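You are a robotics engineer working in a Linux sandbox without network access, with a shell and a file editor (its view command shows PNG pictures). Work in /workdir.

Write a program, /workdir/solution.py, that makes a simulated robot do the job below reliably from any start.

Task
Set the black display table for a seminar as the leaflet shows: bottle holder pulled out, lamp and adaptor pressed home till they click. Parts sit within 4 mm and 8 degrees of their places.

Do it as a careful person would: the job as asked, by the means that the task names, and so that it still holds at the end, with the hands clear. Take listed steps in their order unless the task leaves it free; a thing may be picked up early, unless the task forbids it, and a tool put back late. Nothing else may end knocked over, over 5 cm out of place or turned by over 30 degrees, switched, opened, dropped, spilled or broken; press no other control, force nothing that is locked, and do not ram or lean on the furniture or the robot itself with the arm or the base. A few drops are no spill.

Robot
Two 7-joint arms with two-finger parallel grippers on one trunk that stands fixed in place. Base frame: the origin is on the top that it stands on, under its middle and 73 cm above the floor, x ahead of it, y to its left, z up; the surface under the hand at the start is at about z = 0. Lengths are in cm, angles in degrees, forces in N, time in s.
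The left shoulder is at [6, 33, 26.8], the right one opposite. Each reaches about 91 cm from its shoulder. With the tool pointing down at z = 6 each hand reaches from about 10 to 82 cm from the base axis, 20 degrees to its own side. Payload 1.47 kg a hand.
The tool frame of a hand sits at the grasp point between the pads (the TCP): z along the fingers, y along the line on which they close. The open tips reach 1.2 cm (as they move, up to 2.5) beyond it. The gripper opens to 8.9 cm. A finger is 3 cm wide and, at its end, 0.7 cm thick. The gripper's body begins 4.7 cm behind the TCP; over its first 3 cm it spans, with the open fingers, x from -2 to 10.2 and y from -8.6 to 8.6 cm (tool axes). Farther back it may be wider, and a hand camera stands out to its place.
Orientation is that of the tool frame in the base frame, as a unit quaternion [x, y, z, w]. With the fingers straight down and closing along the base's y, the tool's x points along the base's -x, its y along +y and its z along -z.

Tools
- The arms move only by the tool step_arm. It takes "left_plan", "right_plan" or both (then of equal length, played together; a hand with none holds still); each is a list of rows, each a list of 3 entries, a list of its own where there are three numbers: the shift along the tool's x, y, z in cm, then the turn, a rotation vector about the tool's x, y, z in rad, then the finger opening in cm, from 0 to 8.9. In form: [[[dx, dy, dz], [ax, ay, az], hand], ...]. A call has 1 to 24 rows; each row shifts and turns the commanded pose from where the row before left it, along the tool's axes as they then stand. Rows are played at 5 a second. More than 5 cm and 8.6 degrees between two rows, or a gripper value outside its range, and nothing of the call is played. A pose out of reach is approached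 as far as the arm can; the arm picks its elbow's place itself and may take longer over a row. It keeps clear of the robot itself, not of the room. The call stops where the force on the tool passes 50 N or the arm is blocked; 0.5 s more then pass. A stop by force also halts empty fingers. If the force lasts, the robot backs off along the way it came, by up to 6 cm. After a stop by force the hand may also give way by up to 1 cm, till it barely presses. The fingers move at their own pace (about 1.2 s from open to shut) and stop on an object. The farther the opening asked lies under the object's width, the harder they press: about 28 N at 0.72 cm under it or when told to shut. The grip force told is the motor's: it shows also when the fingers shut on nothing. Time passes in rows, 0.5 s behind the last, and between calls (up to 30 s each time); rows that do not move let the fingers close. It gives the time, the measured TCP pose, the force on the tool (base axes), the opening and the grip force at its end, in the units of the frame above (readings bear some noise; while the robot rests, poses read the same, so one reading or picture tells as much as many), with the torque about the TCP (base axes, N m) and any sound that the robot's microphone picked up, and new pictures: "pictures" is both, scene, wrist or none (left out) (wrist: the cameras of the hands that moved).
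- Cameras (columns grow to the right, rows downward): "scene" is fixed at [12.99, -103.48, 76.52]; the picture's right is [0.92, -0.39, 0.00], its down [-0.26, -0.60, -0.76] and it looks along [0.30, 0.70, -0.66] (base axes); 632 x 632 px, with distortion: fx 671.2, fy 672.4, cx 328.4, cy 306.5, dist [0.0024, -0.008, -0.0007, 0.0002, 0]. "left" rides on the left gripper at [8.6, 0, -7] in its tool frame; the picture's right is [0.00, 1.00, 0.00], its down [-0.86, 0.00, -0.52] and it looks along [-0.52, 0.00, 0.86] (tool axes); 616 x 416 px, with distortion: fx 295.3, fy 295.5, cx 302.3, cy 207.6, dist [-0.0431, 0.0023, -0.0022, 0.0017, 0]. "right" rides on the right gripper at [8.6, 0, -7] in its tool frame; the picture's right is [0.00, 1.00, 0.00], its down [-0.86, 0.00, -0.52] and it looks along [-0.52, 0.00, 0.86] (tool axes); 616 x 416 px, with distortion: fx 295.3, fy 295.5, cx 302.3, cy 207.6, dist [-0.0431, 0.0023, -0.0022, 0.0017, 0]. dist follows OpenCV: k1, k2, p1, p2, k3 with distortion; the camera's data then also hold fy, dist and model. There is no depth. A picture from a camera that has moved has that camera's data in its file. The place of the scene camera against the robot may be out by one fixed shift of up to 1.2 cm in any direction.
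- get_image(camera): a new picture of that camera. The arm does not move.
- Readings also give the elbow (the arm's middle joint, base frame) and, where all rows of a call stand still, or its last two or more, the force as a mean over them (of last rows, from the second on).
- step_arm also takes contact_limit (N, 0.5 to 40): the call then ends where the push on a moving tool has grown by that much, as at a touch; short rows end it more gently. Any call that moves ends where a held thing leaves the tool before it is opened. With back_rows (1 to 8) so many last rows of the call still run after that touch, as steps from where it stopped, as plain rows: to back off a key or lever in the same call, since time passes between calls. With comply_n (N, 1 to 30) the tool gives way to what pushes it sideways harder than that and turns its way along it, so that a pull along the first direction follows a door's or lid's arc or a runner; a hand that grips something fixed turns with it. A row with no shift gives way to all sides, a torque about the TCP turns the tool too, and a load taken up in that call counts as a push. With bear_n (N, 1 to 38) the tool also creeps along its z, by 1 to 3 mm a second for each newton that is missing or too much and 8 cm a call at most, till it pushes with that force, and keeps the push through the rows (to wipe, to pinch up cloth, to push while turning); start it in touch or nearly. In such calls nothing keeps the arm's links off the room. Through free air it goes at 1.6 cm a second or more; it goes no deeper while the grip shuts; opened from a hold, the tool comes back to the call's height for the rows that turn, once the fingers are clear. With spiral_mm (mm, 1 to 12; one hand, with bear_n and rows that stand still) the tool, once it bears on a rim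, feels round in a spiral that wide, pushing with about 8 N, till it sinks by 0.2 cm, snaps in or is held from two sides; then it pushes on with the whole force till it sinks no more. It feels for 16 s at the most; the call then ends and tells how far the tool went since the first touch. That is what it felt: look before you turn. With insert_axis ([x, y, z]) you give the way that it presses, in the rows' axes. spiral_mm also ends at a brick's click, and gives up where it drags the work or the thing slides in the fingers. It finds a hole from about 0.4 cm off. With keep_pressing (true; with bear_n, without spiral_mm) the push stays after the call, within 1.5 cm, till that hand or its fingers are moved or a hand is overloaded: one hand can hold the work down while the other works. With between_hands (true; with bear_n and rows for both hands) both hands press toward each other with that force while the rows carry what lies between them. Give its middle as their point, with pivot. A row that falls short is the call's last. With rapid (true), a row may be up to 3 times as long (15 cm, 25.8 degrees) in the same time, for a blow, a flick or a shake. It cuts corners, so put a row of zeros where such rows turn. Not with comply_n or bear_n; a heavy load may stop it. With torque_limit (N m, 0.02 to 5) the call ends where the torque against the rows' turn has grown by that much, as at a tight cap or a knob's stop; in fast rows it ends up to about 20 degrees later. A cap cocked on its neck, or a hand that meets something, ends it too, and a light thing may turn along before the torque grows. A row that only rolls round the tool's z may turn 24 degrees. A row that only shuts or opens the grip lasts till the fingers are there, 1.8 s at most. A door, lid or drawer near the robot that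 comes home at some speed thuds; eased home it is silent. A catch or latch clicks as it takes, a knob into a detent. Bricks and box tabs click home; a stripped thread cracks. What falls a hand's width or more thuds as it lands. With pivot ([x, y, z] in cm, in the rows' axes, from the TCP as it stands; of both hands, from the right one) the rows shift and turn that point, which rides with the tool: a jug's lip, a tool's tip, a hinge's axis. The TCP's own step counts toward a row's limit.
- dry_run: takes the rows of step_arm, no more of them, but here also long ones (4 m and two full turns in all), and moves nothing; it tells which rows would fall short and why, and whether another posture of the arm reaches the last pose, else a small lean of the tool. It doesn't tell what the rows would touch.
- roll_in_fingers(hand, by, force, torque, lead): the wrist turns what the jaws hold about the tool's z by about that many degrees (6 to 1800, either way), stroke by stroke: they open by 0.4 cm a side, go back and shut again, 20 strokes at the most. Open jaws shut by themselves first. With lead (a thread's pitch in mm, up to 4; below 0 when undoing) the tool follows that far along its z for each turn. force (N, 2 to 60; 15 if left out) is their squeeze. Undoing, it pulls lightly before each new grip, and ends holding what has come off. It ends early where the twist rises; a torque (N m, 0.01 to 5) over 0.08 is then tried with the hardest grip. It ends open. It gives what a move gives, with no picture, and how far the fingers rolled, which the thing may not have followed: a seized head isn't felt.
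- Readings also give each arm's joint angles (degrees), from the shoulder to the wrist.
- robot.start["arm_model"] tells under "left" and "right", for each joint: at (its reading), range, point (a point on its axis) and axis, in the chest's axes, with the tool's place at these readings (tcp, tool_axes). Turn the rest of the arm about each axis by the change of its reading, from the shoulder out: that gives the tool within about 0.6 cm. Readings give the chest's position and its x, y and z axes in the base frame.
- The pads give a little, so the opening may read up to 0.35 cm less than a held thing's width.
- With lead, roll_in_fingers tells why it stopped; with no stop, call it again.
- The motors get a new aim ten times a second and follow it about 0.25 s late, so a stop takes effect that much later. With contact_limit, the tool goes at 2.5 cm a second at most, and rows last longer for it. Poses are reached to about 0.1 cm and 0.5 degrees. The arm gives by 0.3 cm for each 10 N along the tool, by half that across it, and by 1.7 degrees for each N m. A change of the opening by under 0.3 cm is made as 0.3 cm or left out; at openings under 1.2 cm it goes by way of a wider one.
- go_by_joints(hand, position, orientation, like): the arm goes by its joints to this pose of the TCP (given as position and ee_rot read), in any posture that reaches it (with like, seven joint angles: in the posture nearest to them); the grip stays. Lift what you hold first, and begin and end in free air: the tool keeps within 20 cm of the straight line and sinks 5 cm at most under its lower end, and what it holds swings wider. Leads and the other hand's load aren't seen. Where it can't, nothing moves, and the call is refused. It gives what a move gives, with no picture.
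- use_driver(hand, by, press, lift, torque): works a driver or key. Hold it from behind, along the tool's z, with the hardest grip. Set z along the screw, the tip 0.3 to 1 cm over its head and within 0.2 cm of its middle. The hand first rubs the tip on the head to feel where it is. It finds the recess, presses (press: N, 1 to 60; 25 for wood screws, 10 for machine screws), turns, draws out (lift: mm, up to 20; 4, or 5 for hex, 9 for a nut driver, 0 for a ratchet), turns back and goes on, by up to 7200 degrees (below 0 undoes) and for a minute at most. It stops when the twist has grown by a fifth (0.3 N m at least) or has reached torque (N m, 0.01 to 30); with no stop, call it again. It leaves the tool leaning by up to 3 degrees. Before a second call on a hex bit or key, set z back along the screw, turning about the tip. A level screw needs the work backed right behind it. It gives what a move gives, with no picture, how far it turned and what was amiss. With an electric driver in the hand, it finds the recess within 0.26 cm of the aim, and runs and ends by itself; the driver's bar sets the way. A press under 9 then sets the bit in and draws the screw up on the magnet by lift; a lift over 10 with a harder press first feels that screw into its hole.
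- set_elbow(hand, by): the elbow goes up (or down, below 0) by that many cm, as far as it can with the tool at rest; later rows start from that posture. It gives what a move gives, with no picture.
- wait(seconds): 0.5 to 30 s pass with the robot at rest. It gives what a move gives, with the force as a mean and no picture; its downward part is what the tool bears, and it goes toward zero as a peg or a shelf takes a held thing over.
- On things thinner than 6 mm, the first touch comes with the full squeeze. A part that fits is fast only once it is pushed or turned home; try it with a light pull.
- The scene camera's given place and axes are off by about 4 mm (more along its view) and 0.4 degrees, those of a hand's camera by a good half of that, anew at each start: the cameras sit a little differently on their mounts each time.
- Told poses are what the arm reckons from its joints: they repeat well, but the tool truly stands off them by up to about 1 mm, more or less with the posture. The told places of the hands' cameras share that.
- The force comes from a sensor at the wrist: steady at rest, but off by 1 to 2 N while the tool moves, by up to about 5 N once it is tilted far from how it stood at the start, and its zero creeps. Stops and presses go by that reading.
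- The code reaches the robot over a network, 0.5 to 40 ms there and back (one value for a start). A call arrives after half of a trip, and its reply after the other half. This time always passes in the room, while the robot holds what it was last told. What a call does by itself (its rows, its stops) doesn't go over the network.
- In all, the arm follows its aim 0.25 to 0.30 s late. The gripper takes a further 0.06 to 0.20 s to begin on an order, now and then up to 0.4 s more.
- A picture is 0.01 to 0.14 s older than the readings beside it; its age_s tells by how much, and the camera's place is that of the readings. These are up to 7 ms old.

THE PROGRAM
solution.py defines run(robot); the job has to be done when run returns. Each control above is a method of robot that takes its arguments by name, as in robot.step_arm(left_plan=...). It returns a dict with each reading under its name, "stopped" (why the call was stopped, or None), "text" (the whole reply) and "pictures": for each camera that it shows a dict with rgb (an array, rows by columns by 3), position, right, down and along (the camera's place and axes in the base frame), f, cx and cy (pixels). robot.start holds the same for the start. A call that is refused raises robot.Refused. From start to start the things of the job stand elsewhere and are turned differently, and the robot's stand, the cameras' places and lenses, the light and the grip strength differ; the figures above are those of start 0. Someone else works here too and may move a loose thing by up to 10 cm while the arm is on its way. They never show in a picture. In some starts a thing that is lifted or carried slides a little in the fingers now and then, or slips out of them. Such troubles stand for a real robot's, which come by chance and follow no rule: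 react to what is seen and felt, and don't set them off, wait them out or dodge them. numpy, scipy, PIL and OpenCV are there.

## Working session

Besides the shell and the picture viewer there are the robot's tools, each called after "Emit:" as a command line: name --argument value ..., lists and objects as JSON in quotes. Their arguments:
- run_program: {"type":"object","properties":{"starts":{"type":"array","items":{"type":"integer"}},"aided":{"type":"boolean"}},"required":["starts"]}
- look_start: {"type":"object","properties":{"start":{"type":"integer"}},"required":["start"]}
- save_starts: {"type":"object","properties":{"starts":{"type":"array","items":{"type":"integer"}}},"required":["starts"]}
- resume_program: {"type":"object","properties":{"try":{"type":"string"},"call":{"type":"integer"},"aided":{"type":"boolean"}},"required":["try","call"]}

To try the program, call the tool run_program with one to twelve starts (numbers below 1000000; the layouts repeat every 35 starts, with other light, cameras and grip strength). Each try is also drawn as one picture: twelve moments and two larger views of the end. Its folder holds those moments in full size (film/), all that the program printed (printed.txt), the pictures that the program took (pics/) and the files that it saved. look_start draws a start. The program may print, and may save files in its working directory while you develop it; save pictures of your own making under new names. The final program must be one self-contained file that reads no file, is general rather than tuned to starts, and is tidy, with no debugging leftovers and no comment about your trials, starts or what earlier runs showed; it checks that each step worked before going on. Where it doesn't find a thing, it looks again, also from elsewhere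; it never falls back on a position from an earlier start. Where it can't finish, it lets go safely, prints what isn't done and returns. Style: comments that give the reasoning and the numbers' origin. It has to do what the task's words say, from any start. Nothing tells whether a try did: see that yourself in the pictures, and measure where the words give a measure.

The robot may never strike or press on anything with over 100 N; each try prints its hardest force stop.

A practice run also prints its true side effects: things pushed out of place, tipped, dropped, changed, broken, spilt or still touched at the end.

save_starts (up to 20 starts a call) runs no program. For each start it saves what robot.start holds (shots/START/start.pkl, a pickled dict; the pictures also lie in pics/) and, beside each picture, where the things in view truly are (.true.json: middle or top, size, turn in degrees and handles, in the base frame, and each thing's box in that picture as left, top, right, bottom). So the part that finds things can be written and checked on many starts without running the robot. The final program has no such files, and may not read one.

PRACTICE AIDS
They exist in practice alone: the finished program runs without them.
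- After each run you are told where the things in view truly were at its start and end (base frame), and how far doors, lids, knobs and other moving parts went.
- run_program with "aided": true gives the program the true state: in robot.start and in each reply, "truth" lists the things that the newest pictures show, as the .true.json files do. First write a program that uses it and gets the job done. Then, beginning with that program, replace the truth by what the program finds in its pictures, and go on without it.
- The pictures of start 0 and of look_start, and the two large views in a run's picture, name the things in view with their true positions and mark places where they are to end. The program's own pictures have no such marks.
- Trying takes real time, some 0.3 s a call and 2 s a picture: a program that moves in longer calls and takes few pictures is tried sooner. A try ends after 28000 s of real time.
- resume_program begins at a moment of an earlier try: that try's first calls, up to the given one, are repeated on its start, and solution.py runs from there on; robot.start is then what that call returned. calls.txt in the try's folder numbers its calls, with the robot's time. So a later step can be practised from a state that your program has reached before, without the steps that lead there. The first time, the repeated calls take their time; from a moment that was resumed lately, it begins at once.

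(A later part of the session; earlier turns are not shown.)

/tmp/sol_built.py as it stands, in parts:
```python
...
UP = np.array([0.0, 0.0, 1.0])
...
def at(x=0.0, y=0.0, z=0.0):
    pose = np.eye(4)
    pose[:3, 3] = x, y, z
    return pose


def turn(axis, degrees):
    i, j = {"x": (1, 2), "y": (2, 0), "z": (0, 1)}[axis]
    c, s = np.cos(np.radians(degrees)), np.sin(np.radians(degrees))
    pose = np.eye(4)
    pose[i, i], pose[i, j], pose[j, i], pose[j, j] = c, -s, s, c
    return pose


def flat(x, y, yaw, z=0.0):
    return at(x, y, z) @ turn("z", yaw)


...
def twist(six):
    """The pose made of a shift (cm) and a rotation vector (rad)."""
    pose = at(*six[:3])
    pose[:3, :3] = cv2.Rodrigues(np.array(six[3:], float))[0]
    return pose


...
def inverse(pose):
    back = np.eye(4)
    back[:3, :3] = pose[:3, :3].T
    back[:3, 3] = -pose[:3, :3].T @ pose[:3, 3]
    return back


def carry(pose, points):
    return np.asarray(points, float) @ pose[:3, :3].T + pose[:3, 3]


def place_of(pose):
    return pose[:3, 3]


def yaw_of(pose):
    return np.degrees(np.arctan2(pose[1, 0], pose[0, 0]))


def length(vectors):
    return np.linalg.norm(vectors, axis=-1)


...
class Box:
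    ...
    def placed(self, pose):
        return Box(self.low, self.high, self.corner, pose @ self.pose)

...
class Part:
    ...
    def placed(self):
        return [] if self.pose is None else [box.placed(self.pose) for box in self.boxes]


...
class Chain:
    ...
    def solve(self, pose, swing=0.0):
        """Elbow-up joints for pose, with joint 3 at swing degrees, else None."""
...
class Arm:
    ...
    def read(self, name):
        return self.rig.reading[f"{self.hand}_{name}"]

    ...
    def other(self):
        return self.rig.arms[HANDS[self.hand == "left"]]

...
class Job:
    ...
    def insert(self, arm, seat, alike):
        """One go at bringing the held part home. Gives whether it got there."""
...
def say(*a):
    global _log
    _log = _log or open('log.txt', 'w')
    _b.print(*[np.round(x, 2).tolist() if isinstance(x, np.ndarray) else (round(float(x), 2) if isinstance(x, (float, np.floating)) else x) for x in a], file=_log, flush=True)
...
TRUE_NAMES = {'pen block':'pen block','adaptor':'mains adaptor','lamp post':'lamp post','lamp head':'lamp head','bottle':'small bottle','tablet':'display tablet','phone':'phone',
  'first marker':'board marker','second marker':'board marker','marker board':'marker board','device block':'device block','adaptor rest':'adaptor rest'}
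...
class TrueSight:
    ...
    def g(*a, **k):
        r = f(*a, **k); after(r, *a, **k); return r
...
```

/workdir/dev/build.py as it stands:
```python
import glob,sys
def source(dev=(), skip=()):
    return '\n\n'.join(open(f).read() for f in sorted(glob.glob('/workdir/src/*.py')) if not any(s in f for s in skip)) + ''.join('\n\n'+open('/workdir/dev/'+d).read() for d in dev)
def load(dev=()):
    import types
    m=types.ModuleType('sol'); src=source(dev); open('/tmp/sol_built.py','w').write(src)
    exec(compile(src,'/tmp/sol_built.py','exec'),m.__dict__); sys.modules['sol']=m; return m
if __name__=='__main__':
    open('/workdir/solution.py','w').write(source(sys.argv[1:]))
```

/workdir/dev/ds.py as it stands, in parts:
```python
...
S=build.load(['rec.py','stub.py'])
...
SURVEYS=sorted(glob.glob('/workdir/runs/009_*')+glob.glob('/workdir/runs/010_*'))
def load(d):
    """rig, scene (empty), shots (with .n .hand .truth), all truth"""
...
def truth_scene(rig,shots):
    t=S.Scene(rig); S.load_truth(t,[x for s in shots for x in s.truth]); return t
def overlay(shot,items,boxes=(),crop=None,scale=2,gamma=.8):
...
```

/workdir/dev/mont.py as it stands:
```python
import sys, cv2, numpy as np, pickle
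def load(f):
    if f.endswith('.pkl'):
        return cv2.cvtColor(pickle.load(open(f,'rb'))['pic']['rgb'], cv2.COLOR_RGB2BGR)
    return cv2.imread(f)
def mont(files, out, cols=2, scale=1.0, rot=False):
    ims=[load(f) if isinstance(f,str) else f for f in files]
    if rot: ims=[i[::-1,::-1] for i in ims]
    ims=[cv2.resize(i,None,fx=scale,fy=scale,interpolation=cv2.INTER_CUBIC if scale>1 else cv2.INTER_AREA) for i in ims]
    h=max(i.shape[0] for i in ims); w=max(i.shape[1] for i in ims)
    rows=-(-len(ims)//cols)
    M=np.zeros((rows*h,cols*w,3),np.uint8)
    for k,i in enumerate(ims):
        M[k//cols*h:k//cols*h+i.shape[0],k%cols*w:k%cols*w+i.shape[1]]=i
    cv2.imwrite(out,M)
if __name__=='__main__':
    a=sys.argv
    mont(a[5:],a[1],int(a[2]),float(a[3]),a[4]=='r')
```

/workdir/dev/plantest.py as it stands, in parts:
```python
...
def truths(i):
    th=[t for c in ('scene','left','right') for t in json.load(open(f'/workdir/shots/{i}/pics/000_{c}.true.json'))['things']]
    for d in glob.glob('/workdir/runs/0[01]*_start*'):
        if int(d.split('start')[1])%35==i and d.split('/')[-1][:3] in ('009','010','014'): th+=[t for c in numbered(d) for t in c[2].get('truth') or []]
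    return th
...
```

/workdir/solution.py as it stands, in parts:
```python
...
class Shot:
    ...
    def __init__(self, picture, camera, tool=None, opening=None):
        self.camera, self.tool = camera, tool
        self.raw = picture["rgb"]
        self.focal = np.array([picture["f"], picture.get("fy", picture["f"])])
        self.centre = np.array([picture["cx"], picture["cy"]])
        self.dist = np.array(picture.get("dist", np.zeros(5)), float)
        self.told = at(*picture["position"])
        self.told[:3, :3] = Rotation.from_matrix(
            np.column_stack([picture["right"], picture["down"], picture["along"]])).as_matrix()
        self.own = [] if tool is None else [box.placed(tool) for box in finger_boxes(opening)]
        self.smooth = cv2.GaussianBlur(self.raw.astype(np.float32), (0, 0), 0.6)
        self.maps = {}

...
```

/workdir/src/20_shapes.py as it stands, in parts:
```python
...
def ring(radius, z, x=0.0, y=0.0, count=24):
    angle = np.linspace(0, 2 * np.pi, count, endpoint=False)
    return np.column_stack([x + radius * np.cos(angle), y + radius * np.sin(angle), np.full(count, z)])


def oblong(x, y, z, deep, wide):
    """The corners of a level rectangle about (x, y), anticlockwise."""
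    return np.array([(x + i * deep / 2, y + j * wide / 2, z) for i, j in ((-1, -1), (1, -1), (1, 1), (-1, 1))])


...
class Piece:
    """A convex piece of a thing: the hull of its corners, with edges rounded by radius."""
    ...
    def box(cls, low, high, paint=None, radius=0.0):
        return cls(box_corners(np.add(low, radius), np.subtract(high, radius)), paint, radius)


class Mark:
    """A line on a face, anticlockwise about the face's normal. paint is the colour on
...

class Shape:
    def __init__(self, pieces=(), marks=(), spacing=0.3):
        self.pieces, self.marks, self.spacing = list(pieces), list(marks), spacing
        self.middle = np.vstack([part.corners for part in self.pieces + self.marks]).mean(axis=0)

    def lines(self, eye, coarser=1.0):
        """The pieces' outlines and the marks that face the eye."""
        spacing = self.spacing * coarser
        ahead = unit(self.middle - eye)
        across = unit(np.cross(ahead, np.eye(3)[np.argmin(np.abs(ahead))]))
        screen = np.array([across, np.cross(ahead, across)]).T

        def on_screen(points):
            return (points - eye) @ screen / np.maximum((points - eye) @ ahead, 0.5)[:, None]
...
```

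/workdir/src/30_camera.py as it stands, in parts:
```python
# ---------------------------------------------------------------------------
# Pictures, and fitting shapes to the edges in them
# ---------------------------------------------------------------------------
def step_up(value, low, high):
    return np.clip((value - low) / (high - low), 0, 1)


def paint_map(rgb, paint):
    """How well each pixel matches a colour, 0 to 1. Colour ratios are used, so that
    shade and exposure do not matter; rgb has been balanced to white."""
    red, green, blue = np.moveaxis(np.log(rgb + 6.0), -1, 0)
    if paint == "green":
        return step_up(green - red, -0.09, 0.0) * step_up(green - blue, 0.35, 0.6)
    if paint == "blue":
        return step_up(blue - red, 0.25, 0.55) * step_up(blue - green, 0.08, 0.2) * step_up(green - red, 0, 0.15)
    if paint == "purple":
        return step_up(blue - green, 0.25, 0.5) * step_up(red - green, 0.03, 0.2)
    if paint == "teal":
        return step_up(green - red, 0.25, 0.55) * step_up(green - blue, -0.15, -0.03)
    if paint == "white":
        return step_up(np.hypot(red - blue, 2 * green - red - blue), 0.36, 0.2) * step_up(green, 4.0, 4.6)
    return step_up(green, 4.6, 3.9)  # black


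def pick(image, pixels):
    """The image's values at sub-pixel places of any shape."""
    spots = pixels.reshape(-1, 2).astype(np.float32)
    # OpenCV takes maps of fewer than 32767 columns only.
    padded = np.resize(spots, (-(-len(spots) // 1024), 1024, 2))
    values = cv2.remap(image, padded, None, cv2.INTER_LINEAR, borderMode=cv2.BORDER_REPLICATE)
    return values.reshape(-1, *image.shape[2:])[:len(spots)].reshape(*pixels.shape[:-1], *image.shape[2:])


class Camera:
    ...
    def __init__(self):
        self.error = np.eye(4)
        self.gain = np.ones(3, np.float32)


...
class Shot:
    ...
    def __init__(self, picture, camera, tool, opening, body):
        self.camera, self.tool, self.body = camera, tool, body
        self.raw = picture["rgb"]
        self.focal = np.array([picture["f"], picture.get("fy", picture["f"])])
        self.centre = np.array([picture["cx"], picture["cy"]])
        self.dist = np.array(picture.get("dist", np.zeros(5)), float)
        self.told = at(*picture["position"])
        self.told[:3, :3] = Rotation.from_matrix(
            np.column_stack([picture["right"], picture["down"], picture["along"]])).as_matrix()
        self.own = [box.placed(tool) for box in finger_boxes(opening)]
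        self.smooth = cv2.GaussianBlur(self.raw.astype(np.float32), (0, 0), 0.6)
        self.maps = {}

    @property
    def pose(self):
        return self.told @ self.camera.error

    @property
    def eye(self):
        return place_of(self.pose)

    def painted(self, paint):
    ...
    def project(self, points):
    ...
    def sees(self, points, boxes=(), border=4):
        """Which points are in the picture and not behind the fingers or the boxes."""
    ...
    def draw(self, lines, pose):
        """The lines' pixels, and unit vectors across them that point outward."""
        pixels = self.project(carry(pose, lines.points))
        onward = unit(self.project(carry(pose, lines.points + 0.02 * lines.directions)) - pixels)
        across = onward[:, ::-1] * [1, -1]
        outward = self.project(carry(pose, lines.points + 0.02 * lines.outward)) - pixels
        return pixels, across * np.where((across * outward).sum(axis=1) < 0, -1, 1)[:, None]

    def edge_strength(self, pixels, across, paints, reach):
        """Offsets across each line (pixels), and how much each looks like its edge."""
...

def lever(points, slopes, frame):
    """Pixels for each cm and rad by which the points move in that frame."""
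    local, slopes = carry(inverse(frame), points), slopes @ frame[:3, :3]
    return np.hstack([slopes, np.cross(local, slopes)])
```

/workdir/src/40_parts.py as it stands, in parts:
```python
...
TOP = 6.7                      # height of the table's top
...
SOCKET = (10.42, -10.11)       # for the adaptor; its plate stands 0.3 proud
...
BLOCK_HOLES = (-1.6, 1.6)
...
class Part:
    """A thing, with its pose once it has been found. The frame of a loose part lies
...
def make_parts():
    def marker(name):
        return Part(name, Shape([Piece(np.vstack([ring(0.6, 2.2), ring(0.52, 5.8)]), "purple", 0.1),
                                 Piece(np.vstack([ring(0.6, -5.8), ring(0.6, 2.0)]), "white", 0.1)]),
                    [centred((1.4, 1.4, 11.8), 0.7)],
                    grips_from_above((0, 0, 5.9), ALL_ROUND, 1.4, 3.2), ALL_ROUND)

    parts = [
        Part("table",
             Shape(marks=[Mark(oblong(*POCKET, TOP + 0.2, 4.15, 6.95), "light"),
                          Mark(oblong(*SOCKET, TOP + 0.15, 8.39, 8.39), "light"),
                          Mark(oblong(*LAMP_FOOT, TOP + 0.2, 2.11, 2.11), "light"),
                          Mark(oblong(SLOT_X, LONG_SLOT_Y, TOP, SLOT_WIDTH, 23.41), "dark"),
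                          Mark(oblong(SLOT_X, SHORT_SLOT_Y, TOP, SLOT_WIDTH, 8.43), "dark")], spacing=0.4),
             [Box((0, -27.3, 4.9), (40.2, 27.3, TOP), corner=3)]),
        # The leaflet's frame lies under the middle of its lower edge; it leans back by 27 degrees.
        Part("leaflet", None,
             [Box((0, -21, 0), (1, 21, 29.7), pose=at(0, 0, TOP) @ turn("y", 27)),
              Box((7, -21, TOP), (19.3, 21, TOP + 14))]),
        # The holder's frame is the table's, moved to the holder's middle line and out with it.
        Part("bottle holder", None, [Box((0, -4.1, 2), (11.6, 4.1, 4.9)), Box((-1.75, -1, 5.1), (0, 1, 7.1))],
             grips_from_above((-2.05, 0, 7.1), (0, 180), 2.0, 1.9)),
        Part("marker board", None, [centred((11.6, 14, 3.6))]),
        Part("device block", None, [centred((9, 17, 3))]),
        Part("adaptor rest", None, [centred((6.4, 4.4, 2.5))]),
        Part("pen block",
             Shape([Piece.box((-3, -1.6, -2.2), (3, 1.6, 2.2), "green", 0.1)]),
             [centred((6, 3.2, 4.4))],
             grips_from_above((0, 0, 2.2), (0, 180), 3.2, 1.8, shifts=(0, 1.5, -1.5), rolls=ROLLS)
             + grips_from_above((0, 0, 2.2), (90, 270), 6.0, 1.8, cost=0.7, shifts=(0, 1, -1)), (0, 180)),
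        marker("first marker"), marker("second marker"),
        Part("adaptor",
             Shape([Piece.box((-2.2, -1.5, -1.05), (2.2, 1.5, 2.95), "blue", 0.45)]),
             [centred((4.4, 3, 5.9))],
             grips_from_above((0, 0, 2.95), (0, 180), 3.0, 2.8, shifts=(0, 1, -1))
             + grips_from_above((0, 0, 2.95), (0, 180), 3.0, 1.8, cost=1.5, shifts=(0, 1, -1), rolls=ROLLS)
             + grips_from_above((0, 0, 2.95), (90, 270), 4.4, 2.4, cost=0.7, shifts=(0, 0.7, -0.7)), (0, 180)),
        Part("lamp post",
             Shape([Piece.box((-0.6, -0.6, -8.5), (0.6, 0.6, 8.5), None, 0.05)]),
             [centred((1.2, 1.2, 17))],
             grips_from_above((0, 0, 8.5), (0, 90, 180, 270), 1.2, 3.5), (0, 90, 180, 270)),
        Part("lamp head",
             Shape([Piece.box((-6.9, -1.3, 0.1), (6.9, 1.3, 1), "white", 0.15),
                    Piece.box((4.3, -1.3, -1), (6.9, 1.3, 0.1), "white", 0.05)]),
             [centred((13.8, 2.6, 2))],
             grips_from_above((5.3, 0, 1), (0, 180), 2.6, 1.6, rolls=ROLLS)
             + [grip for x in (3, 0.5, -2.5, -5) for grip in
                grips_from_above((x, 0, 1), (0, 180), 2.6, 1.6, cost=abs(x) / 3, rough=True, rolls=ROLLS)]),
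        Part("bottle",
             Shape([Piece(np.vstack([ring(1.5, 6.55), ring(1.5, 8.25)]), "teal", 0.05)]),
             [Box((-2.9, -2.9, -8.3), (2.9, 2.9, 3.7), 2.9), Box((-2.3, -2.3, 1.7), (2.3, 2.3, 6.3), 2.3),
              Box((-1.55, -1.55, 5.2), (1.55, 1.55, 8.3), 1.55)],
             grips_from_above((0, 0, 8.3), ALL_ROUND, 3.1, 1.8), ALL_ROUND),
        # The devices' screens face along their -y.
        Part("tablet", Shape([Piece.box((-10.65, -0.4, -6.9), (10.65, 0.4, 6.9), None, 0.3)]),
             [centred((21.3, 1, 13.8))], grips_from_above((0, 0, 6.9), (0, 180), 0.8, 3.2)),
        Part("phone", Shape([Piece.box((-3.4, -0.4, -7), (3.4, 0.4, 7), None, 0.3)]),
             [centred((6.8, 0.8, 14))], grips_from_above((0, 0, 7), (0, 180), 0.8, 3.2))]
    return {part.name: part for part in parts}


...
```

```bash
cd /workdir && python3 - <<'E'
p='src/30_camera.py'; s=open(p).read()
a=s.index("def paint_map"); b=s.index("def pick(")
s=s[:a]+'''def paint_map(rgb, paint):
    """How well each pixel matches a colour, 0 to 1; rgb is balanced so that the white
    socket plate reads 200. Log ratios hold in light and shade alike. Each limit lies
    between the part's own ratio and the worktop's: green - red -0.11, green - blue 0.19."""
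    red, green, blue = np.moveaxis(np.log(rgb + 6.0), -1, 0)
    if paint == "green":
        return step_up(green - red, -0.09, -0.02) * step_up(green - blue, 0.28, 0.5)
    if paint == "blue":
        return step_up(green - red, 0.05, 0.22) * step_up(blue - green, 0.12, 0.27)
    if paint == "purple":
        return step_up(red - green, 0.05, 0.18) * step_up(blue - green, 0.15, 0.5)
    if paint == "teal":
        return step_up(green - red, 0.3, 0.5) * step_up(blue - green, 0.25, 0.12)
    if paint == "red":
        return step_up(red - green, 0.14, 0.24) * step_up(np.abs(green - blue), 0.16, 0.07)
    if paint == "white":
        return step_up(np.hypot(red - green, green - blue), 0.17, 0.07) * step_up(green, 4.3, 4.8)
    return step_up(green, 4.7, 4.25)  # black


'''+s[b:]
s=s.replace('''        self.error = np.eye(4)
        self.gain = np.ones(3, np.float32)
''','''        self.error = np.eye(4)
        self.gain = None
''')
s=s.replace('''        self.maps = {}

    @property
    def pose''','''        self.maps = {}
        if camera.gain is None:
            # Till the socket plate has been seen: the worktop's wood reads about 130.
            camera.gain = np.full(3, 130 / np.median(self.raw), np.float32)
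        # The picture's corners lie 52 degrees off its middle.
        centres = body[:, :3] - self.eye
        self.body = body[centres @ self.pose[:3, 2] + body[:, 3] > 0.6 * length(centres)]

    @property
    def pose''').replace("self.camera, self.tool, self.body = camera, tool, body","self.camera, self.tool = camera, tool")
s=s.replace("# Pictures, and fitting shapes to the edges in them","# Pictures")
a=s.index("def lever(")
s=s[:a].rstrip()+"\n"
open(p,'w').write(s)
E
cat > src/35_fitting.py <<'E'
# ---------------------------------------------------------------------------
# Finding shapes in pictures, and fitting them to the edges there
# ---------------------------------------------------------------------------

# support is the share of the shape's visible lines that lie on edges of the right
# colour, and count how many points of them are visible.
Fit = collections.namedtuple("Fit", "pose support count")
Trace = collections.namedtuple("Trace", "shot points pixels across paints slopes")


def spread(x=0.0, y=0.0, z=0.0, roll=0.0, pitch=0.0, yaw=0.0):
    """How far a pose may be off (one standard deviation), in cm and rad."""
    return np.maximum([x, y, z, *np.radians([roll, pitch, yaw])], 1e-5)


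def traces(shape, pose, shots, boxes):
    """The shape's lines in each of the pictures that shows some."""
    for shot in shots:
        lines = shot.lines(shape, pose, boxes)
        if len(lines) > 3:
            points, (pixels, across) = carry(pose, lines.points), shot.draw(lines, pose)
            yield Trace(shot, points, pixels, across, lines.paints, shot.slopes(points, across))


def lever(trace, frame):
    """Pixels across each line for each cm and rad by which it moves in that frame."""
    local, slopes = carry(inverse(frame), trace.points), trace.slopes @ frame[:3, :3]
    return np.hstack([slopes, np.cross(local, slopes)])


def nearest_edges(trace, reach):
    """The offsets and weights of the edges within reach cm, or 2 pixels, of the lines."""
    pixels = np.ceil(max(2.0, reach * np.median(length(trace.slopes))))
    return trace.shot.edges(trace.pixels, trace.across, trace.paints, pixels)


def robust_step(levers, offsets, weights, moved, spreads):
    """The least squares step onto the edges, with outliers given less and less say."""
    step = np.zeros(len(moved))
    for scale in (3.0, 1.5, 1.0, 0.7, 0.7):
        weighted = levers.T * (weights / (1 + ((offsets - levers @ step) / scale) ** 2))
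        step = np.linalg.solve(weighted @ levers + np.diag(spreads ** -2), weighted @ offsets - moved / spreads ** 2)
    return step


def best_leap(seen, frame, spreads):
    """Of many motions within the spreads, the one that puts most lines on edges.
    This keeps a fit from settling on the nearest edge when that is the wrong one."""
    motions = np.random.default_rng(0).standard_normal((1500, 6)) * np.linspace(0, 1.3, 1500)[:, None] ** 0.3
    merit, count = np.zeros(len(motions)), 0
    for trace in seen:
        shifts = (motions * spreads) @ lever(trace, frame).T
        reach = np.ceil(min(40.0, np.percentile(np.abs(shifts), 99) + 2))
        strength = step_up(trace.shot.edge_strength(trace.pixels, trace.across, trace.paints, reach)[1], 0.015, 0.15)
        blur = 1.5 + reach / 10
        strength = np.pad(cv2.GaussianBlur(strength.astype(np.float32), (31, 1), blur), ((0, 0), (1, 1)))
        columns = np.clip(np.round(2 * (shifts + reach)).astype(int) + 1, 0, strength.shape[1] - 1)
        merit += strength[np.arange(len(strength)), columns].sum(axis=1)
        count += len(strength)
    return motions[np.argmax(merit / max(count, 1) - 0.002 * (motions ** 2).sum(axis=1))] * spreads


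def fit(shape, pose, shots, boxes, spreads, axes=np.eye(4), leaps=1):
    """Fit the shape to the pictures' edges, starting from pose. The spreads are about
    the shape's middle, along axes; the boxes hide what lies behind them."""
    frame = axes.copy()
    frame[:3, 3] = carry(pose, shape.middle)
    moved, start = np.zeros(6), inverse(frame) @ pose
    for stage, reach in enumerate([None] * leaps + [0.3, 0.15, 0.1]):
        here = frame @ twist(moved)
        seen = list(traces(shape, here @ start, shots, boxes))
        if not seen:
            return Fit(pose, 0.0, 0)
        pivot = at(*place_of(here) - place_of(frame)) @ frame
        if reach is None:
            moved += best_leap(seen, pivot, spreads / 2 ** stage)
        else:
            offsets, weights = np.hstack([nearest_edges(trace, reach) for trace in seen])
            levers = np.vstack([lever(trace, pivot) for trace in seen])
            step = robust_step(levers, offsets, weights, moved, spreads)
            moved += step
    # An edge counts if it lies within a pixel and a half, or within a millimetre.
    near = np.abs(offsets - levers @ step) < np.maximum(1.5, 0.1 * length(levers[:, :3]))
    painted = np.concatenate([paint_inside(trace) for trace in seen])
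    return Fit(frame @ twist(moved) @ start, float((weights * near * painted).mean()), len(weights))


def paint_inside(trace):
    """How well the colour just inside each line matches; 1 where it has no colour."""
    match = np.ones(len(trace.points))
    for paint in set(trace.paints) - {"", "light", "dark"}:
        rows = trace.paints == paint
        match[rows] = pick(trace.shot.painted(paint), (trace.pixels - 2.5 * trace.across)[rows])
    return 0.3 + 0.7 * match


def calibrate(shape, pose, shots, boxes):
    """Fit the cameras' mounts and the place of a shape that stands level, together.
    Seen from all sides, an error of the one cannot pass for an error of the other."""
    cameras = list(dict.fromkeys(shot.camera for shot in shots))
    spreads = np.concatenate([spread(1, 1, yaw=2)] + [spread(0.3, 0.3, 0.3, 0.4, 0.4, 0.4)] * len(cameras))
    moved, start = np.zeros(len(spreads)), pose
    for reach in (0.6, 0.4, 0.25, 0.15, 0.1):
        levers, edges = [], []
        for trace in traces(shape, pose, shots, boxes):
            levers.append(np.hstack([lever(trace, pose)] + [
                -lever(trace, trace.shot.pose) * (camera is trace.shot.camera) for camera in cameras]))
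            edges.append(nearest_edges(trace, reach))
        moved += robust_step(np.vstack(levers), *np.hstack(edges), moved, spreads)
        pose = start @ twist(moved[:6])
        for camera, error in zip(cameras, moved[6:].reshape(-1, 6)):
            camera.error = twist(error)
    return pose


def sightings(face, yaws, level, frame, low, high, shots, boxes, count):
    """Poses of a thing whose frame lies at the height level, best first, between low and
    high in frame. The pictures are laid over each other at the height of its face:
    there alone they agree on the face's colour, and the face's outline is sought in that."""
    cell = max(0.25, np.ptp(face.corners[:, :2], axis=0).min() / 20)
    grid = np.stack(np.meshgrid(*(np.arange(a, b, cell) for a, b in zip(low, high)), [level + face.corners[0, 2]],
                                indexing="ij"), axis=-1)[:, :, 0]
    points = carry(frame, grid.reshape(-1, 3))
    votes, views = np.zeros(len(points)), np.zeros(len(points))
    for shot in shots:
        seen = shot.sees(points, boxes)
        if seen.any():
            votes[seen] += pick(shot.painted(face.paint), shot.project(points[seen]))
            views += seen
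    # A place that few pictures show says little either way.
    agreed = ((votes + 0.1) / (views + 0.5)).reshape(grid.shape[:2]).astype(np.float32)
    half = int(length(face.corners[:, :2]).max() / cell) + 5
    merits = []
    for yaw in yaws:
        inside = np.zeros((2 * half + 1, 2 * half + 1), np.uint8)
        corners = carry(turn("z", yaw), face.corners)[:, 1::-1] / cell + half
        cv2.fillConvexPoly(inside, np.round(corners * 16).astype(np.int32), 1, shift=4)
        around = cv2.dilate(inside, np.ones((9, 9), np.uint8)) - inside
        merits.append(cv2.filter2D(agreed, -1, (inside / inside.sum() - around / around.sum()).astype(np.float32)))
    merit, turned, found = np.max(merits, axis=0), np.argmax(merits, axis=0), []
    while len(found) < count and merit.max() > 0.08:
        best = np.unravel_index(merit.argmax(), merit.shape)
        found.append(frame @ flat(*grid[best][:2], yaws[turned[best]], level))
        merit[length(grid - grid[best]) < 2.5] = 0
    return found
E
python3 - <<'E'
p='/workdir/src/20_shapes.py'; s=open(p).read()
s=s.replace('''class Shape:
    def __init__(self, pieces=(), marks=(), spacing=0.3):
        self.pieces, self.marks, self.spacing = list(pieces), list(marks), spacing
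''','''class Shape:
    """face is a level Mark of one colour, by which the thing is sought from above."""

    def __init__(self, pieces=(), marks=(), face=None, spacing=0.3):
        self.pieces, self.marks, self.face, self.spacing = list(pieces), list(marks), face, spacing
''')
open(p,'w').write(s)
p='/workdir/src/40_parts.py'; s=open(p).read()
s=s.replace('''Piece(np.vstack([ring(0.6, -5.8), ring(0.6, 2.0)]), "white", 0.1)]),''','''Piece(np.vstack([ring(0.6, -5.8), ring(0.6, 2.0)]), "white", 0.1)],
                                face=Mark(ring(0.65, 5.6), "purple")),''')
s=s.replace('''SLOT_WIDTH, 8.43), "dark")], spacing=0.4),''','''SLOT_WIDTH, 8.43), "dark")],
                   face=Mark(oblong(7.5, 0, TOP, 15, 54.6), "black"), spacing=0.4),''')
s=s.replace('''        Part("leaflet", None,''','''        Part("leaflet",
             Shape(marks=[Mark([(5.4, 21, TOP + 10.7), (0, 21, TOP + 0.1), (0, -21, TOP + 0.1), (5.4, -21, TOP + 10.7)],
                               "white", normal=(-0.89, 0, 0.45), closed=False)], spacing=0.8),''')
s=s.replace('''Shape([Piece.box((-3, -1.6, -2.2), (3, 1.6, 2.2), "green", 0.1)]),''','''Shape([Piece.box((-3, -1.6, -2.2), (3, 1.6, 2.2), "green", 0.1)],
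                   [Mark(ring(0.9, 2.2, hole), "dark") for hole in BLOCK_HOLES], Mark(oblong(0, 0, 2.2, 6, 3.2), "green")),''')
s=s.replace('''Shape([Piece.box((-2.2, -1.5, -1.05), (2.2, 1.5, 2.95), "blue", 0.45)]),''','''Shape([Piece.box((-2.2, -1.5, -1.05), (2.2, 1.5, 2.95), "blue", 0.45)],
                   face=Mark(oblong(0, 0, 2.7, 4.4, 3), "blue")),''')
s=s.replace('''Shape([Piece.box((-0.6, -0.6, -8.5), (0.6, 0.6, 8.5), None, 0.05)]),''','''Shape([Piece.box((-0.6, -0.6, -8.5), (0.6, 0.6, 8.5), None, 0.05)],
                   [Mark(oblong(0, 0, 8.5, 1.2, 1.2))], Mark(oblong(0, 0, 8.5, 1.2, 1.2), "white")),''')
s=s.replace('''(6.9, 1.3, 0.1), "white", 0.05)]),''','''(6.9, 1.3, 0.1), "white", 0.05)],
                   face=Mark(oblong(0, 0, 1, 13.8, 2.6), "white")),''')
s=s.replace('''ring(1.5, 8.25)]), "teal", 0.05)]),''','''ring(1.5, 8.25)]), "teal", 0.05)],
                   face=Mark(ring(1.55, 8.1), "teal")),''')
s=s.replace('''Part("tablet", Shape([Piece.box((-10.65, -0.4, -6.9), (10.65, 0.4, 6.9), None, 0.3)]),''','''Part("tablet",
             Shape([Piece.box((-10.65, -0.4, -6.9), (10.65, 0.4, 6.9), None, 0.3)],
                   face=Mark(oblong(0, 0, 6.8, 21, 0.8), "white"), spacing=0.5),''')
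s=s.replace('''Part("phone", Shape([Piece.box((-3.4, -0.4, -7), (3.4, 0.4, 7), None, 0.3)]),''','''Part("phone",
             Shape([Piece.box((-3.4, -0.4, -7), (3.4, 0.4, 7), None, 0.3)],
                   face=Mark(oblong(0, 0, 5.5, 6.8, 0.8), "red")),''')
open(p,'w').write(s)
E
cat > /tmp/t2.py <<'E'
import sys; sys.path.insert(0,'/workdir/dev')
from ds import *
for d in SURVEYS:
    rig,sc,shots=load(d); T=truth_scene(rig,shots); t0=time.time()
    tb=sc.table; wide=shots[:2]
    c=S.sightings(tb.shape.face,range(-15,16,3),0,np.eye(4),(0,-75),(60,55),wide,[],4)
    fs=[S.fit(tb.shape,p,wide,[],S.spread(.8,.8,yaw=1.5),leaps=2) for p in c]
    f=max(fs,key=lambda f:f.support)
    p=S.calibrate(tb.shape,f.pose,shots,[]); g=S.fit(tb.shape,p,shots,[],S.spread(.1,.1),leaps=0)
    print(d[-7:],[round(x.support,2) for x in fs],(c[0]-T.table.pose)[:2,3],(f.pose-T.table.pose)[:2,3],'cal',(p-T.table.pose)[:2,3],round(S.yaw_of(p),2),round(g.support,2),[a.camera.error[:3,3] for a in sc.arms],'%.1fs'%(time.time()-t0))
E
OMP_NUM_THREADS=1 python3 /tmp/t2.py
```

```text
_start0 [0.73, 0.47, 0.47, 0.32] [-0.45 -0.25] [-0.52 -0.11] cal [-0.01 -0.03] 0.04 1.0 [array([ 0.14, -0.06,  0.37]), array([0.02, 0.16, 0.23])] 0.4s
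_start8 [0.97, 0.47, 0.97, 0.45] [ 0.8  -0.75] [-0.25 -0.07] cal [-0.04  0.01] -0.07 0.99 [array([-0.  ,  0.38, -0.09]), array([-0.05,  0.34, -0.39])] 0.5s
start35 [1.0, 0.6, 1.0, 0.48] [-0.45 -1.  ] [-0.26 -0.12] cal [-0.07  0.02] -0.02 1.0 [array([0.19, 0.08, 0.17]), array([ 0.27,  0.31, -0.26])] 0.4s
start36 [0.38, 0.77, 0.45, 0.5] [1.05 5.5 ] [-0.18 -0.09] cal [-0.1   0.02] -0.1 1.0 [array([ 0.01, -0.12, -0.12]), array([0.32, 0.3 , 0.16])] 0.4s
start37 [0.47, 0.96, 0.56, 0.47] [ 1.8 -1. ] [-0.5   0.02] cal [-0.07  0.07] 0.01 1.0 [array([-0.12,  0.12,  0.17]), array([-0.01,  0.32, -0.13])] 0.5s
start38 [1.0, 0.68, 0.44, 0.58] [ 0.8 -1. ] [ 0.09 -0.18] cal [ 0.01 -0.05] -0.06 1.0 [array([ 0.1 ,  0.23, -0.04]), array([-0.15,  0.03,  0.01])] 0.4s
start39 [0.97, 0.52, 0.42, 0.5] [ 1.05 -1.  ] [-0.03 -0.54] cal [-0.1   0.03] -0.1 1.0 [array([ 0.23, -0.14,  0.6 ]), array([ 0.14, -0.26,  0.22])] 0.4s
start40 [0.63, 0.18, 0.6, 0.27] [-0.45 -0.25] [-0.16  0.08] cal [-0.04  0.08] 0.04 1.0 [array([ 0.11,  0.18, -0.05]), array([ 0.02,  0.1 , -0.08])] 0.5s
start41 [0.81, 0.45, 0.81, 0.45] [ 0.3 -1. ] [ 0.05 -0.11] cal [ 0.   -0.01] 0.08 1.0 [array([ 0.16,  0.09, -0.6 ]), array([ 0.17, -0.16,  0.12])] 0.5s
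start42 [1.0, 0.34, 1.0, 0.59] [ 0.3  -0.25] [-0.06 -0.05] cal [ 0.01 -0.1 ] 0.1 1.0 [array([ 0.06, -0.01, -0.12]), array([-0.  ,  0.61,  0.06])] 0.4s
start43 [0.94, 0.4, 0.43, 0.59] [ 0.8  -0.75] [-0.23 -0.12] cal [-0.   -0.06] -0.07 1.0 [array([ 0.04, -0.1 , -0.25]), array([-0.19,  0.19,  0.06])] 0.5s
start44 [1.0, 0.51, 0.38, 0.64] [0.3  0.75] [0.03 0.06] cal [-0.1   0.04] -0.09 1.0 [array([ 0.02,  0.2 , -0.09]), array([ 0.04, -0.07, -0.17])] 0.4s
start45 [0.58, 0.61, 0.28, 0.22] [ 1.05 -1.  ] [ 0.09 -0.12] cal [-0.08 -0.05] -0.1 1.0 [array([-0.14,  0.01,  0.02]), array([ 0.12,  0.15, -0.11])] 0.5s
start46 [0.95, 0.95, 0.51, 0.52] [ 0.3  -1.75] [-0.33 -0.03] cal [-0.08 -0.08] 0.15 1.0 [array([ 0.11,  0.06, -0.43]), array([-0.05,  0.04,  0.15])] 0.5s
```

```bash
cd /workdir && python3 - <<'E'
import re
p='src/35_fitting.py'; s=open(p).read()
a=s.index("def sightings(")
s=s[:a]+'''def agreement(paint, points, shots, boxes):
    """How well the pictures that show each point agree that it has this colour."""
    votes, views = np.zeros(len(points)), np.zeros(len(points))
    for shot in shots:
        seen = shot.sees(points, boxes)
        if seen.any():
            votes[seen] += pick(shot.painted(paint), shot.project(points[seen]))
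            views += seen
    # A place that few pictures show says little either way.
    return (votes + 0.1) / (views + 0.5)


def stencil(corners, cell):
    """Weights that give the mean inside a level outline less the mean just around it."""
    half = int(length(corners[:, :2]).max() / cell) + 5
    inside = np.zeros((2 * half + 1, 2 * half + 1), np.uint8)
    cv2.fillConvexPoly(inside, np.round((corners[:, 1::-1] / cell + half) * 16).astype(np.int32), 1, shift=4)
    around = cv2.dilate(inside, np.ones((9, 9), np.uint8)) - inside
    return inside / inside.sum() - around / around.sum()


def sightings(shape, yaws, area, level, shots, boxes, count=4):
    """Poses for a shape whose frame lies at the height level within the Box area, best
    first. The pictures are laid over each other at the height of each of its faces:
    there alone they agree on that face's colour, and its outline is sought in that."""
    cell = max(0.25, min(np.ptp(face.corners[:, :2], axis=0).min() for face in shape.faces) / 20)
    grid = np.stack(np.meshgrid(*(np.arange(area.low[i], area.high[i], cell) for i in (0, 1)), level,
                                indexing="ij"), axis=-1)[:, :, 0]
    merits = 0
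    for face in shape.faces:
        points = carry(area.pose, grid.reshape(-1, 3)) + face.corners[0, 2] * UP
        agreed = agreement(face.paint, points, shots, boxes).reshape(grid.shape[:2])
        merits += np.array([cv2.filter2D(agreed, -1, stencil(carry(turn("z", yaw), face.corners), cell))
                            for yaw in yaws]) / len(shape.faces)
    merit, turned, found = merits.max(axis=0), merits.argmax(axis=0), []
    while len(found) < count and merit.max() > 0.08:
        best = np.unravel_index(merit.argmax(), merit.shape)
        found.append(area.pose @ flat(*grid[best][:2], yaws[turned[best]], level))
        merit[length(grid - grid[best]) < 2.5] = 0
    return found
'''
open(p,'w').write(s)
p='src/20_shapes.py'; s=open(p).read()
s=s.replace('''"""face is a level Mark of one colour, by which the thing is sought from above."""''','''"""faces are level Marks of one colour each, by which the thing is sought from above."""''')
s=s.replace("face=None, spacing","faces=(), spacing").replace("self.marks, self.face, self.spacing = list(pieces), list(marks), face, spacing","self.marks, self.faces, self.spacing = list(pieces), list(marks), faces, spacing")
open(p,'w').write(s)
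p='src/40_parts.py'; s=open(p).read()
s=re.sub(r'face=(Mark\((?:oblong|ring)\([^)]*\), "\w+"\))',r'faces=[\1]',s)
s=s.replace(''', Mark(oblong(0, 0, 2.2, 6, 3.2), "green"))''',''',\n                   [Mark(oblong(0, 0, 2.2, 6, 3.2), "green")])''').replace(''', Mark(oblong(0, 0, 8.5, 1.2, 1.2), "white"))''',''', [Mark(oblong(0, 0, 8.5, 1.2, 1.2), "white")])''')
s=s.replace('''faces=[Mark(oblong(7.5, 0, TOP, 15, 54.6), "black")], spacing''','''faces=[Mark(oblong(7.5, 0, TOP, 15, 54.6), "black"), Mark(oblong(*SOCKET, TOP, 8.4, 8.4), "white")],\n                   spacing''')
s=s.replace('8.39, 8.39), "light")','8.39, 8.39), "white")')
open(p,'w').write(s)
p='src/30_camera.py'; s=open(p).read()
s=s.replace('''            # Till the socket plate has been seen: the worktop's wood reads about 130.
            camera.gain = np.full(3, 130 / np.median(self.raw), np.float32)
''','''            # Till the socket plate has been seen, the palest things stand in for it.
            pixels = self.smooth.reshape(-1, 3)
            palest = pixels.min(axis=1)
            camera.gain = 200 / np.median(pixels[palest >= np.percentile(palest, 88)], axis=0)
''')
open(p,'w').write(s)
E
sed -i 's/S.sightings(tb.shape.face,range(-15,16,3),0,np.eye(4),(0,-75),(60,55),wide,\[\],4)/S.sightings(tb.shape,range(-15,16,3),S.Box((0,-75,0),(60,55,0)),0,wide,[])/; s/,\[a.camera.error\[:3,3\] for a in sc.arms\]/,[(200\/a.camera.gain).round() for a in sc.arms]/' /tmp/t2.py; OMP_NUM_THREADS=1 python3 /tmp/t2.py
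```

```text
_start0 [0.72, 0.46, 0.32, 0.29] [-0.72 -0.16] [-0.52 -0.11] cal [-0.01 -0.03] 0.04 1.0 [array([202., 190., 170.], dtype=float32), array([164., 152., 138.], dtype=float32)] 0.7s
_start8 [0.97, 0.31, 0.97, 0.19] [-0.76 -0.72] [-0.25 -0.07] cal [-0.05  0.01] -0.07 0.99 [array([195., 185., 168.], dtype=float32), array([199., 196., 184.], dtype=float32)] 0.7s
start35 [1.0, 0.65, 0.49, 0.31] [-0.3  -0.16] [-0.26 -0.12] cal [-0.07  0.02] -0.02 1.0 [array([191., 189., 177.], dtype=float32), array([177., 165., 152.], dtype=float32)] 0.7s
start36 [0.76, 0.73, 0.3, 0.21] [-0.3  -0.08] [-0.16 -0.09] cal [-0.1   0.02] -0.1 1.0 [array([220., 206., 190.], dtype=float32), array([204., 194., 186.], dtype=float32)] 0.7s
start37 [0.96, 0.85, 0.95, 0.22] [-0.72  0.08] [-0.51  0.02] cal [-0.07  0.07] 0.01 1.0 [array([209., 208., 199.], dtype=float32), array([221., 226., 220.], dtype=float32)] 0.7s
start38 [1.0, 1.0, 0.21, 1.0] [ 0.08 -0.16] [ 0.09 -0.17] cal [ 0.01 -0.05] -0.06 1.0 [array([173., 170., 159.], dtype=float32), array([198., 185., 161.], dtype=float32)] 0.7s
start39 [0.97, 0.31, 0.51, 0.37] [-0.3  -0.76] [-0.03 -0.54] cal [-0.1   0.03] -0.1 1.0 [array([241., 228., 207.], dtype=float32), array([232., 220., 206.], dtype=float32)] 0.8s
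start40 [0.63, 0.61, 0.54, 0.2] [-0.72  0.08] [-0.16  0.08] cal [-0.04  0.08] 0.04 1.0 [array([195., 184., 171.], dtype=float32), array([251., 235., 215.], dtype=float32)] 0.7s
start41 [0.81, 0.76, 0.3, 0.39] [-0.3  -0.76] [ 0.05 -0.11] cal [ 0.   -0.01] 0.08 1.0 [array([179., 170., 152.], dtype=float32), array([204., 200., 190.], dtype=float32)] 0.7s
start42 [1.0, 0.32, 1.0, 0.35] [-0.3  -0.34] [-0.06 -0.05] cal [ 0.01 -0.1 ] 0.1 1.0 [array([123., 118., 106.], dtype=float32), array([210., 197., 184.], dtype=float32)] 0.8s
start43 [0.92, 0.22, 0.73, 0.19] [-0.76 -0.72] [-0.24 -0.12] cal [-0.   -0.06] -0.07 1.0 [array([215., 211., 207.], dtype=float32), array([192., 177., 166.], dtype=float32)] 0.8s
start44 [1.0, 0.22, 1.0, 0.64] [0.12 0.3 ] [0.03 0.06] cal [-0.1   0.04] -0.09 1.0 [array([221., 217., 199.], dtype=float32), array([184., 173., 154.], dtype=float32)] 0.7s
start45 [0.57, 0.51, 0.58, 0.19] [-0.3  -0.34] [ 0.06 -0.1 ] cal [-0.08 -0.05] -0.1 1.0 [array([243., 235., 216.], dtype=float32), array([228., 222., 218.], dtype=float32)] 0.8s
start46 [0.95, 0.94, 0.39, 0.19] [-0.3   0.08] [-0.33 -0.03] cal [-0.08 -0.08] 0.15 1.0 [array([217., 210., 196.], dtype=float32), array([205., 199., 189.], dtype=float32)] 0.8s
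```

```bash
cd /workdir && cat > /tmp/t3.py <<'E'
import sys; sys.path.insert(0,'/workdir/dev')
from plantest import *
import collections
R=collections.defaultdict(list)
for i in range(35):
    th={t['name']:t for t in truths(i)}
    if 'display table bottle holder' not in th: continue
    h=np.array(th['display table bottle holder']['centre'])-[5.8,18.4,5]
    for n in list(S.TRUE_NAMES.values())+['leaflet']:
        if n in th: R[n].append([*(th[n]['centre']-h),th[n]['yaw'],th[n].get('tilt',0),th[n]['centre'][0],th[n]['centre'][1]])
    if i==26: print(th['mains adaptor'],th['adaptor rest'])
for n,v in R.items(): print(n,np.min(v,0).round(1),np.max(v,0).round(1))
E
OMP_NUM_THREADS=1 python3 /tmp/t3.py
```

```text
{'name': 'mains adaptor', 'centre': [26.8, -7.9, 3.8], 'size': [4.4, 3.0, 5.9], 'yaw': -85.0, 'tilt': 0, 'foot_top_z': [0.8, 6.7], 'box': [320, -17, 370, 25]} {'name': 'adaptor rest', 'centre': [26.8, -7.9, 1.3], 'size': [6.4, 4.4, 2.5], 'yaw': -85.0, 'tilt': 0, 'foot_top_z': [0.0, 2.5], 'box': [309, -19, 373, 34]}
pen block [ -21.7  -31.4    2.2 -170.     0.     3.6  -51.2] [ -0.2  30.9   2.2 162.    0.   26.4  28.9]
mains adaptor [ -20.6  -23.8    1.5 -148.     0.     9.1  -55.8] [  3.2  31.8   3.8 177.   90.   27.9  34.8]
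lamp post [  10.8   28.6    9.7 -127.     0.    35.9   -2.8] [ 25.6  39.4   9.7 -53.    0.   55.3  37.4]
lamp head [ -20.7  -25.8    1.  -175.     0.     4.   -56.1] [ -3.1  -7.8   1.  180.    0.   26.6  -9.8]
small bottle [-1.98e+01 -1.00e-01  8.30e+00 -1.75e+02  0.00e+00  8.30e+00 -1.76e+01] [ 25.3  37.7   8.3 170.    0.   55.   40.7]
display tablet [ -4.7 -33.9   8.1 -25.    0.   25.  -64.8] [ 12.9 -28.3   8.1  17.    0.   41.9 -28.5]
phone [ -4.7 -38.6   8.2 -25.    0.   25.  -69.5] [ 13.3 -33.    8.2  17.    0.   43.  -33.2]
board marker [   1.6   28.4    7.1 -127.     0.    26.7   -2.9] [ 16.5  39.    7.1 -53.    0.   46.2  37. ]
marker board [   6.5   31.7    1.8 -127.     0.    31.2    0.2] [ 21.5  40.9   1.8 -53.    0.   51.2  39.4]
device block [  -1.5  -35.9    1.5 -115.     0.    28.2  -67.2] [ 12.8 -31.1   1.5 -73.    0.   42.5 -32.7]
adaptor rest [ -5.8  -5.9   1.3 -90.    0.   13.9 -37.6] [ -2.9  -5.6   1.3 -85.    0.   26.8  -2.6]
leaflet [ 25.4  -4.7  20.  -96.    0.   46.8 -34.3] [ 28.7   4.7  20.  -82.    0.   58.4   2.7]
```

```bash
cd /workdir && cat > /tmp/t3.py <<'E'
import sys; sys.path.insert(0,'/workdir/dev')
from plantest import *
for i in range(35):
    th={}
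    for t in truths(i): th.setdefault(t['name'],t)
    a=th.get('mains adaptor'); r=th.get('adaptor rest'); b=th.get('small bottle')
    print(i,a and (a['centre'],a['yaw'],a['tilt']),r and (r['centre'][:2],r['yaw']), 'bottle',b and b['centre'][:2], [n for n in S.TRUE_NAMES.values() if n not in th], [(n,t['tilt']) for n,t in th.items() if n in S.TRUE_NAMES.values() and t.get('tilt',0)>1])
E
OMP_NUM_THREADS=1 python3 /tmp/t3.py
```

```text
0 ([22.2, -9.9, 3.0], 152.0, 0) ([23.9, -37.6], -90.0) bottle [16.3, 2.5] [] []
1 ([17.1, -31.3, 3.0], -43.0, 0) ([23.9, -27.6], -90.0) bottle [19.5, -12.0] [] []
2 ([15.1, -10.8, 3.0], -81.0, 0) ([23.9, -7.6], -90.0) bottle [22.7, 24.9] [] []
3 ([21.2, -55.8, 3.0], 10.0, 0) ([18.9, -37.6], -90.0) bottle [18.1, -9.1] [] []
4 ([17.4, 14.2, 3.0], -65.0, 0) ([23.9, -7.6], -90.0) bottle [17.8, 29.2] [] []
5 ([9.1, -8.4, 3.0], 26.0, 0) ([23.9, -7.6], -90.0) bottle [23.2, 7.8] [] []
6 ([15.4, -1.5, 3.0], 105.0, 0) ([23.9, -7.6], -90.0) bottle [25.7, 9.1] [] []
7 ([16.5, 15.7, 3.0], 122.0, 0) ([23.9, -7.6], -90.0) bottle [24.7, 17.6] [] []
8 ([27.9, 34.8, 3.0], 108.0, 0) ([18.9, -2.6], -90.0) bottle [20.6, 14.1] [] []
9 ([23.5, -18.0, 3.0], 158.0, 0) ([23.9, -32.6], -90.0) bottle [9.9, -4.5] [] []
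10 ([26.5, 19.2, 3.0], -56.0, 0) ([23.9, -7.6], -90.0) bottle [25.2, 35.0] [] []
11 ([15.6, -18.6, 3.0], -114.0, 0) ([23.9, -7.6], -90.0) bottle [19.8, 30.0] [] []
12 None ([23.9, -27.6], -90.0) bottle [23.8, -17.4] ['mains adaptor'] []
13 ([12.9, -14.4, 3.0], 118.0, 0) ([23.9, -7.6], -90.0) bottle [22.0, 14.5] [] []
14 ([18.0, -18.3, 3.0], 31.0, 0) ([23.9, -7.6], -90.0) bottle [19.5, 33.3] [] []
15 ([25.1, 14.6, 3.0], 79.0, 0) ([23.9, -7.6], -90.0) bottle [20.7, 26.6] ['device block'] []
16 ([17.1, 4.8, 3.0], 150.0, 0) ([23.9, -7.6], -90.0) bottle [24.6, 23.7] ['device block'] []
17 ([12.8, 22.1, 3.0], 177.0, 0) ([13.9, -7.6], -90.0) bottle [11.4, 8.2] ['device block'] []
18 ([11.9, -8.2, 3.0], 71.0, 0) ([23.9, -27.6], -90.0) bottle [9.9, 3.0] ['pen block'] []
19 ([18.2, 13.3, 3.0], 18.0, 0) None bottle [21.8, 40.7] ['device block', 'adaptor rest'] []
20 ([23.3, -46.0, 3.0], 110.0, 0) ([18.9, -22.6], -90.0) bottle [21.2, 15.7] ['pen block'] []
21 ([21.1, -12.1, 3.0], 145.0, 0) ([18.9, -22.6], -90.0) bottle None ['small bottle'] []
22 ([14.9, -9.5, 3.0], 111.0, 0) ([23.9, -7.6], -90.0) bottle [18.1, 14.3] [] []
23 ([25.2, -20.5, 3.0], 158.0, 0) ([23.9, -27.6], -90.0) bottle [55.0, 14.3] ['device block'] []
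24 ([13.9, 2.1, 3.0], -88.0, 0) ([23.9, -7.6], -90.0) bottle [26.1, 22.4] ['device block'] []
25 ([14.5, -5.1, 3.0], 13.0, 0) ([23.9, -7.6], -90.0) bottle [19.6, 3.3] [] []
26 ([26.8, -7.9, 3.8], -85.0, 0) ([26.8, -7.9], -85.0) bottle [21.0, 8.4] [] []
27 ([9.6, -7.3, 3.0], 136.0, 0) ([18.9, -12.6], -90.0) bottle [19.6, 17.6] [] []
28 ([11.5, 0.9, 3.0], -3.0, 0) ([23.9, -7.6], -90.0) bottle [22.5, 31.1] [] []
29 ([16.2, 9.9, 3.0], -90.0, 0) ([18.9, -2.6], -90.0) bottle [8.3, 15.1] ['device block'] []
30 ([25.6, 13.3, 3.0], 74.0, 0) ([23.9, -7.6], -90.0) bottle [15.1, -2.1] ['device block'] []
31 ([25.6, 12.5, 3.0], -59.0, 0) ([23.9, -7.6], -90.0) bottle [16.4, 21.2] ['device block'] []
32 ([24.7, -24.5, 1.5], -148.0, 90) None bottle None ['small bottle', 'adaptor rest'] [('mains adaptor', 90)]
33 ([21.5, -5.2, 3.0], 60.0, 0) None bottle [9.2, -17.6] ['device block', 'adaptor rest'] []
34 ([23.5, -15.7, 3.0], 89.0, 0) ([23.9, -27.6], -90.0) bottle [11.9, -2.0] ['device block'] []
```

```bash
cd /workdir && cat >> dev/ds.py <<'E'
def calibrated(d):
    """like load, with cameras calibrated and balanced on the true table"""
    rig,sc,shots=load(d); T=truth_scene(rig,shots); tb=T.table
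    first=shots[:10] if '/009_' in d or '/010_' in d else shots
    boxes=T.parts['leaflet'].placed()
    tb.pose=S.calibrate(tb.shape,tb.pose,first,boxes)
    g=S.carry(tb.pose,[(S.SOCKET[0]+x,S.SOCKET[1]+y,7) for x in (-3.2,3.2) for y in np.linspace(-3,3,5)])
    for a in rig.arms.values():
        w=[S.pick(s.smooth,s.project(g[v])) for s in shots if s.camera is a.camera and (v:=s.sees(g,boxes)).any()]
        if w: a.camera.gain=200/np.median(np.vstack(w),0)
    return rig,T,shots
E
cat > /tmp/col.py <<'E'
import sys; sys.path.insert(0,'/workdir/dev')
from ds import *
out={'rest':[],'slot':[],'wood':[]}; ims=[]
for d in SURVEYS:
    rig,T,shots=calibrated(d); P=T.parts; r=P['adaptor rest']; boxes=[b for p in P.values() if p is not r for b in p.placed()]
    for k,pts in (('rest',[(x,y,1.25) for x in (-2,0,2) for y in (-1.3,1.3)]),('slot',[(x,0,1.25) for x in (-1,0,1)]),('wood',[(x,y,-1.3) for x in (-5,5) for y in (-4,4)])):
        pts=S.carry(r.pose,pts)
        for s in shots:
            v=s.sees(pts,boxes)
            if v.any(): out[k]+=list(S.pick(s.smooth,s.project(pts[v]))*s.camera.gain)
    if len(ims)<8:
        for s in (shots[3],shots[5]): ims.append(overlay(s,[(S.Shape([S.Piece.box((-3.2,-2.2,-1.25),(3.2,2.2,1.25))]),r.pose,(0,0,255))],boxes,(r.pose[:3,3],45),4))
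for k,v in out.items():
    L=np.log(np.array(v)+6); q=lambda x:np.percentile(x,[3,20,50,80,97])
    print('%-9s'%k,'g',q(L[:,1]),'g-r',q(L[:,1]-L[:,0]),'g-b',q(L[:,1]-L[:,2]))
mont(ims,'/workdir/v/a.png',4,1)
E
OMP_NUM_THREADS=1 python3 /tmp/col.py
```

```text
rest      g [4.53 4.63 4.72 4.83 4.95] g-r [-0.23 -0.21 -0.2  -0.19 -0.17] g-b [0.22 0.27 0.31 0.34 0.36]
slot      g [2.55 2.87 3.32 3.93 4.18] g-r [-0.49 -0.42 -0.32 -0.21 -0.17] g-b [0.23 0.33 0.51 0.67 0.84]
wood      g [4.52 4.7  4.82 4.95 5.13] g-r [-0.14 -0.13 -0.12 -0.11 -0.1 ] g-b [0.16 0.18 0.2  0.22 0.26]
```

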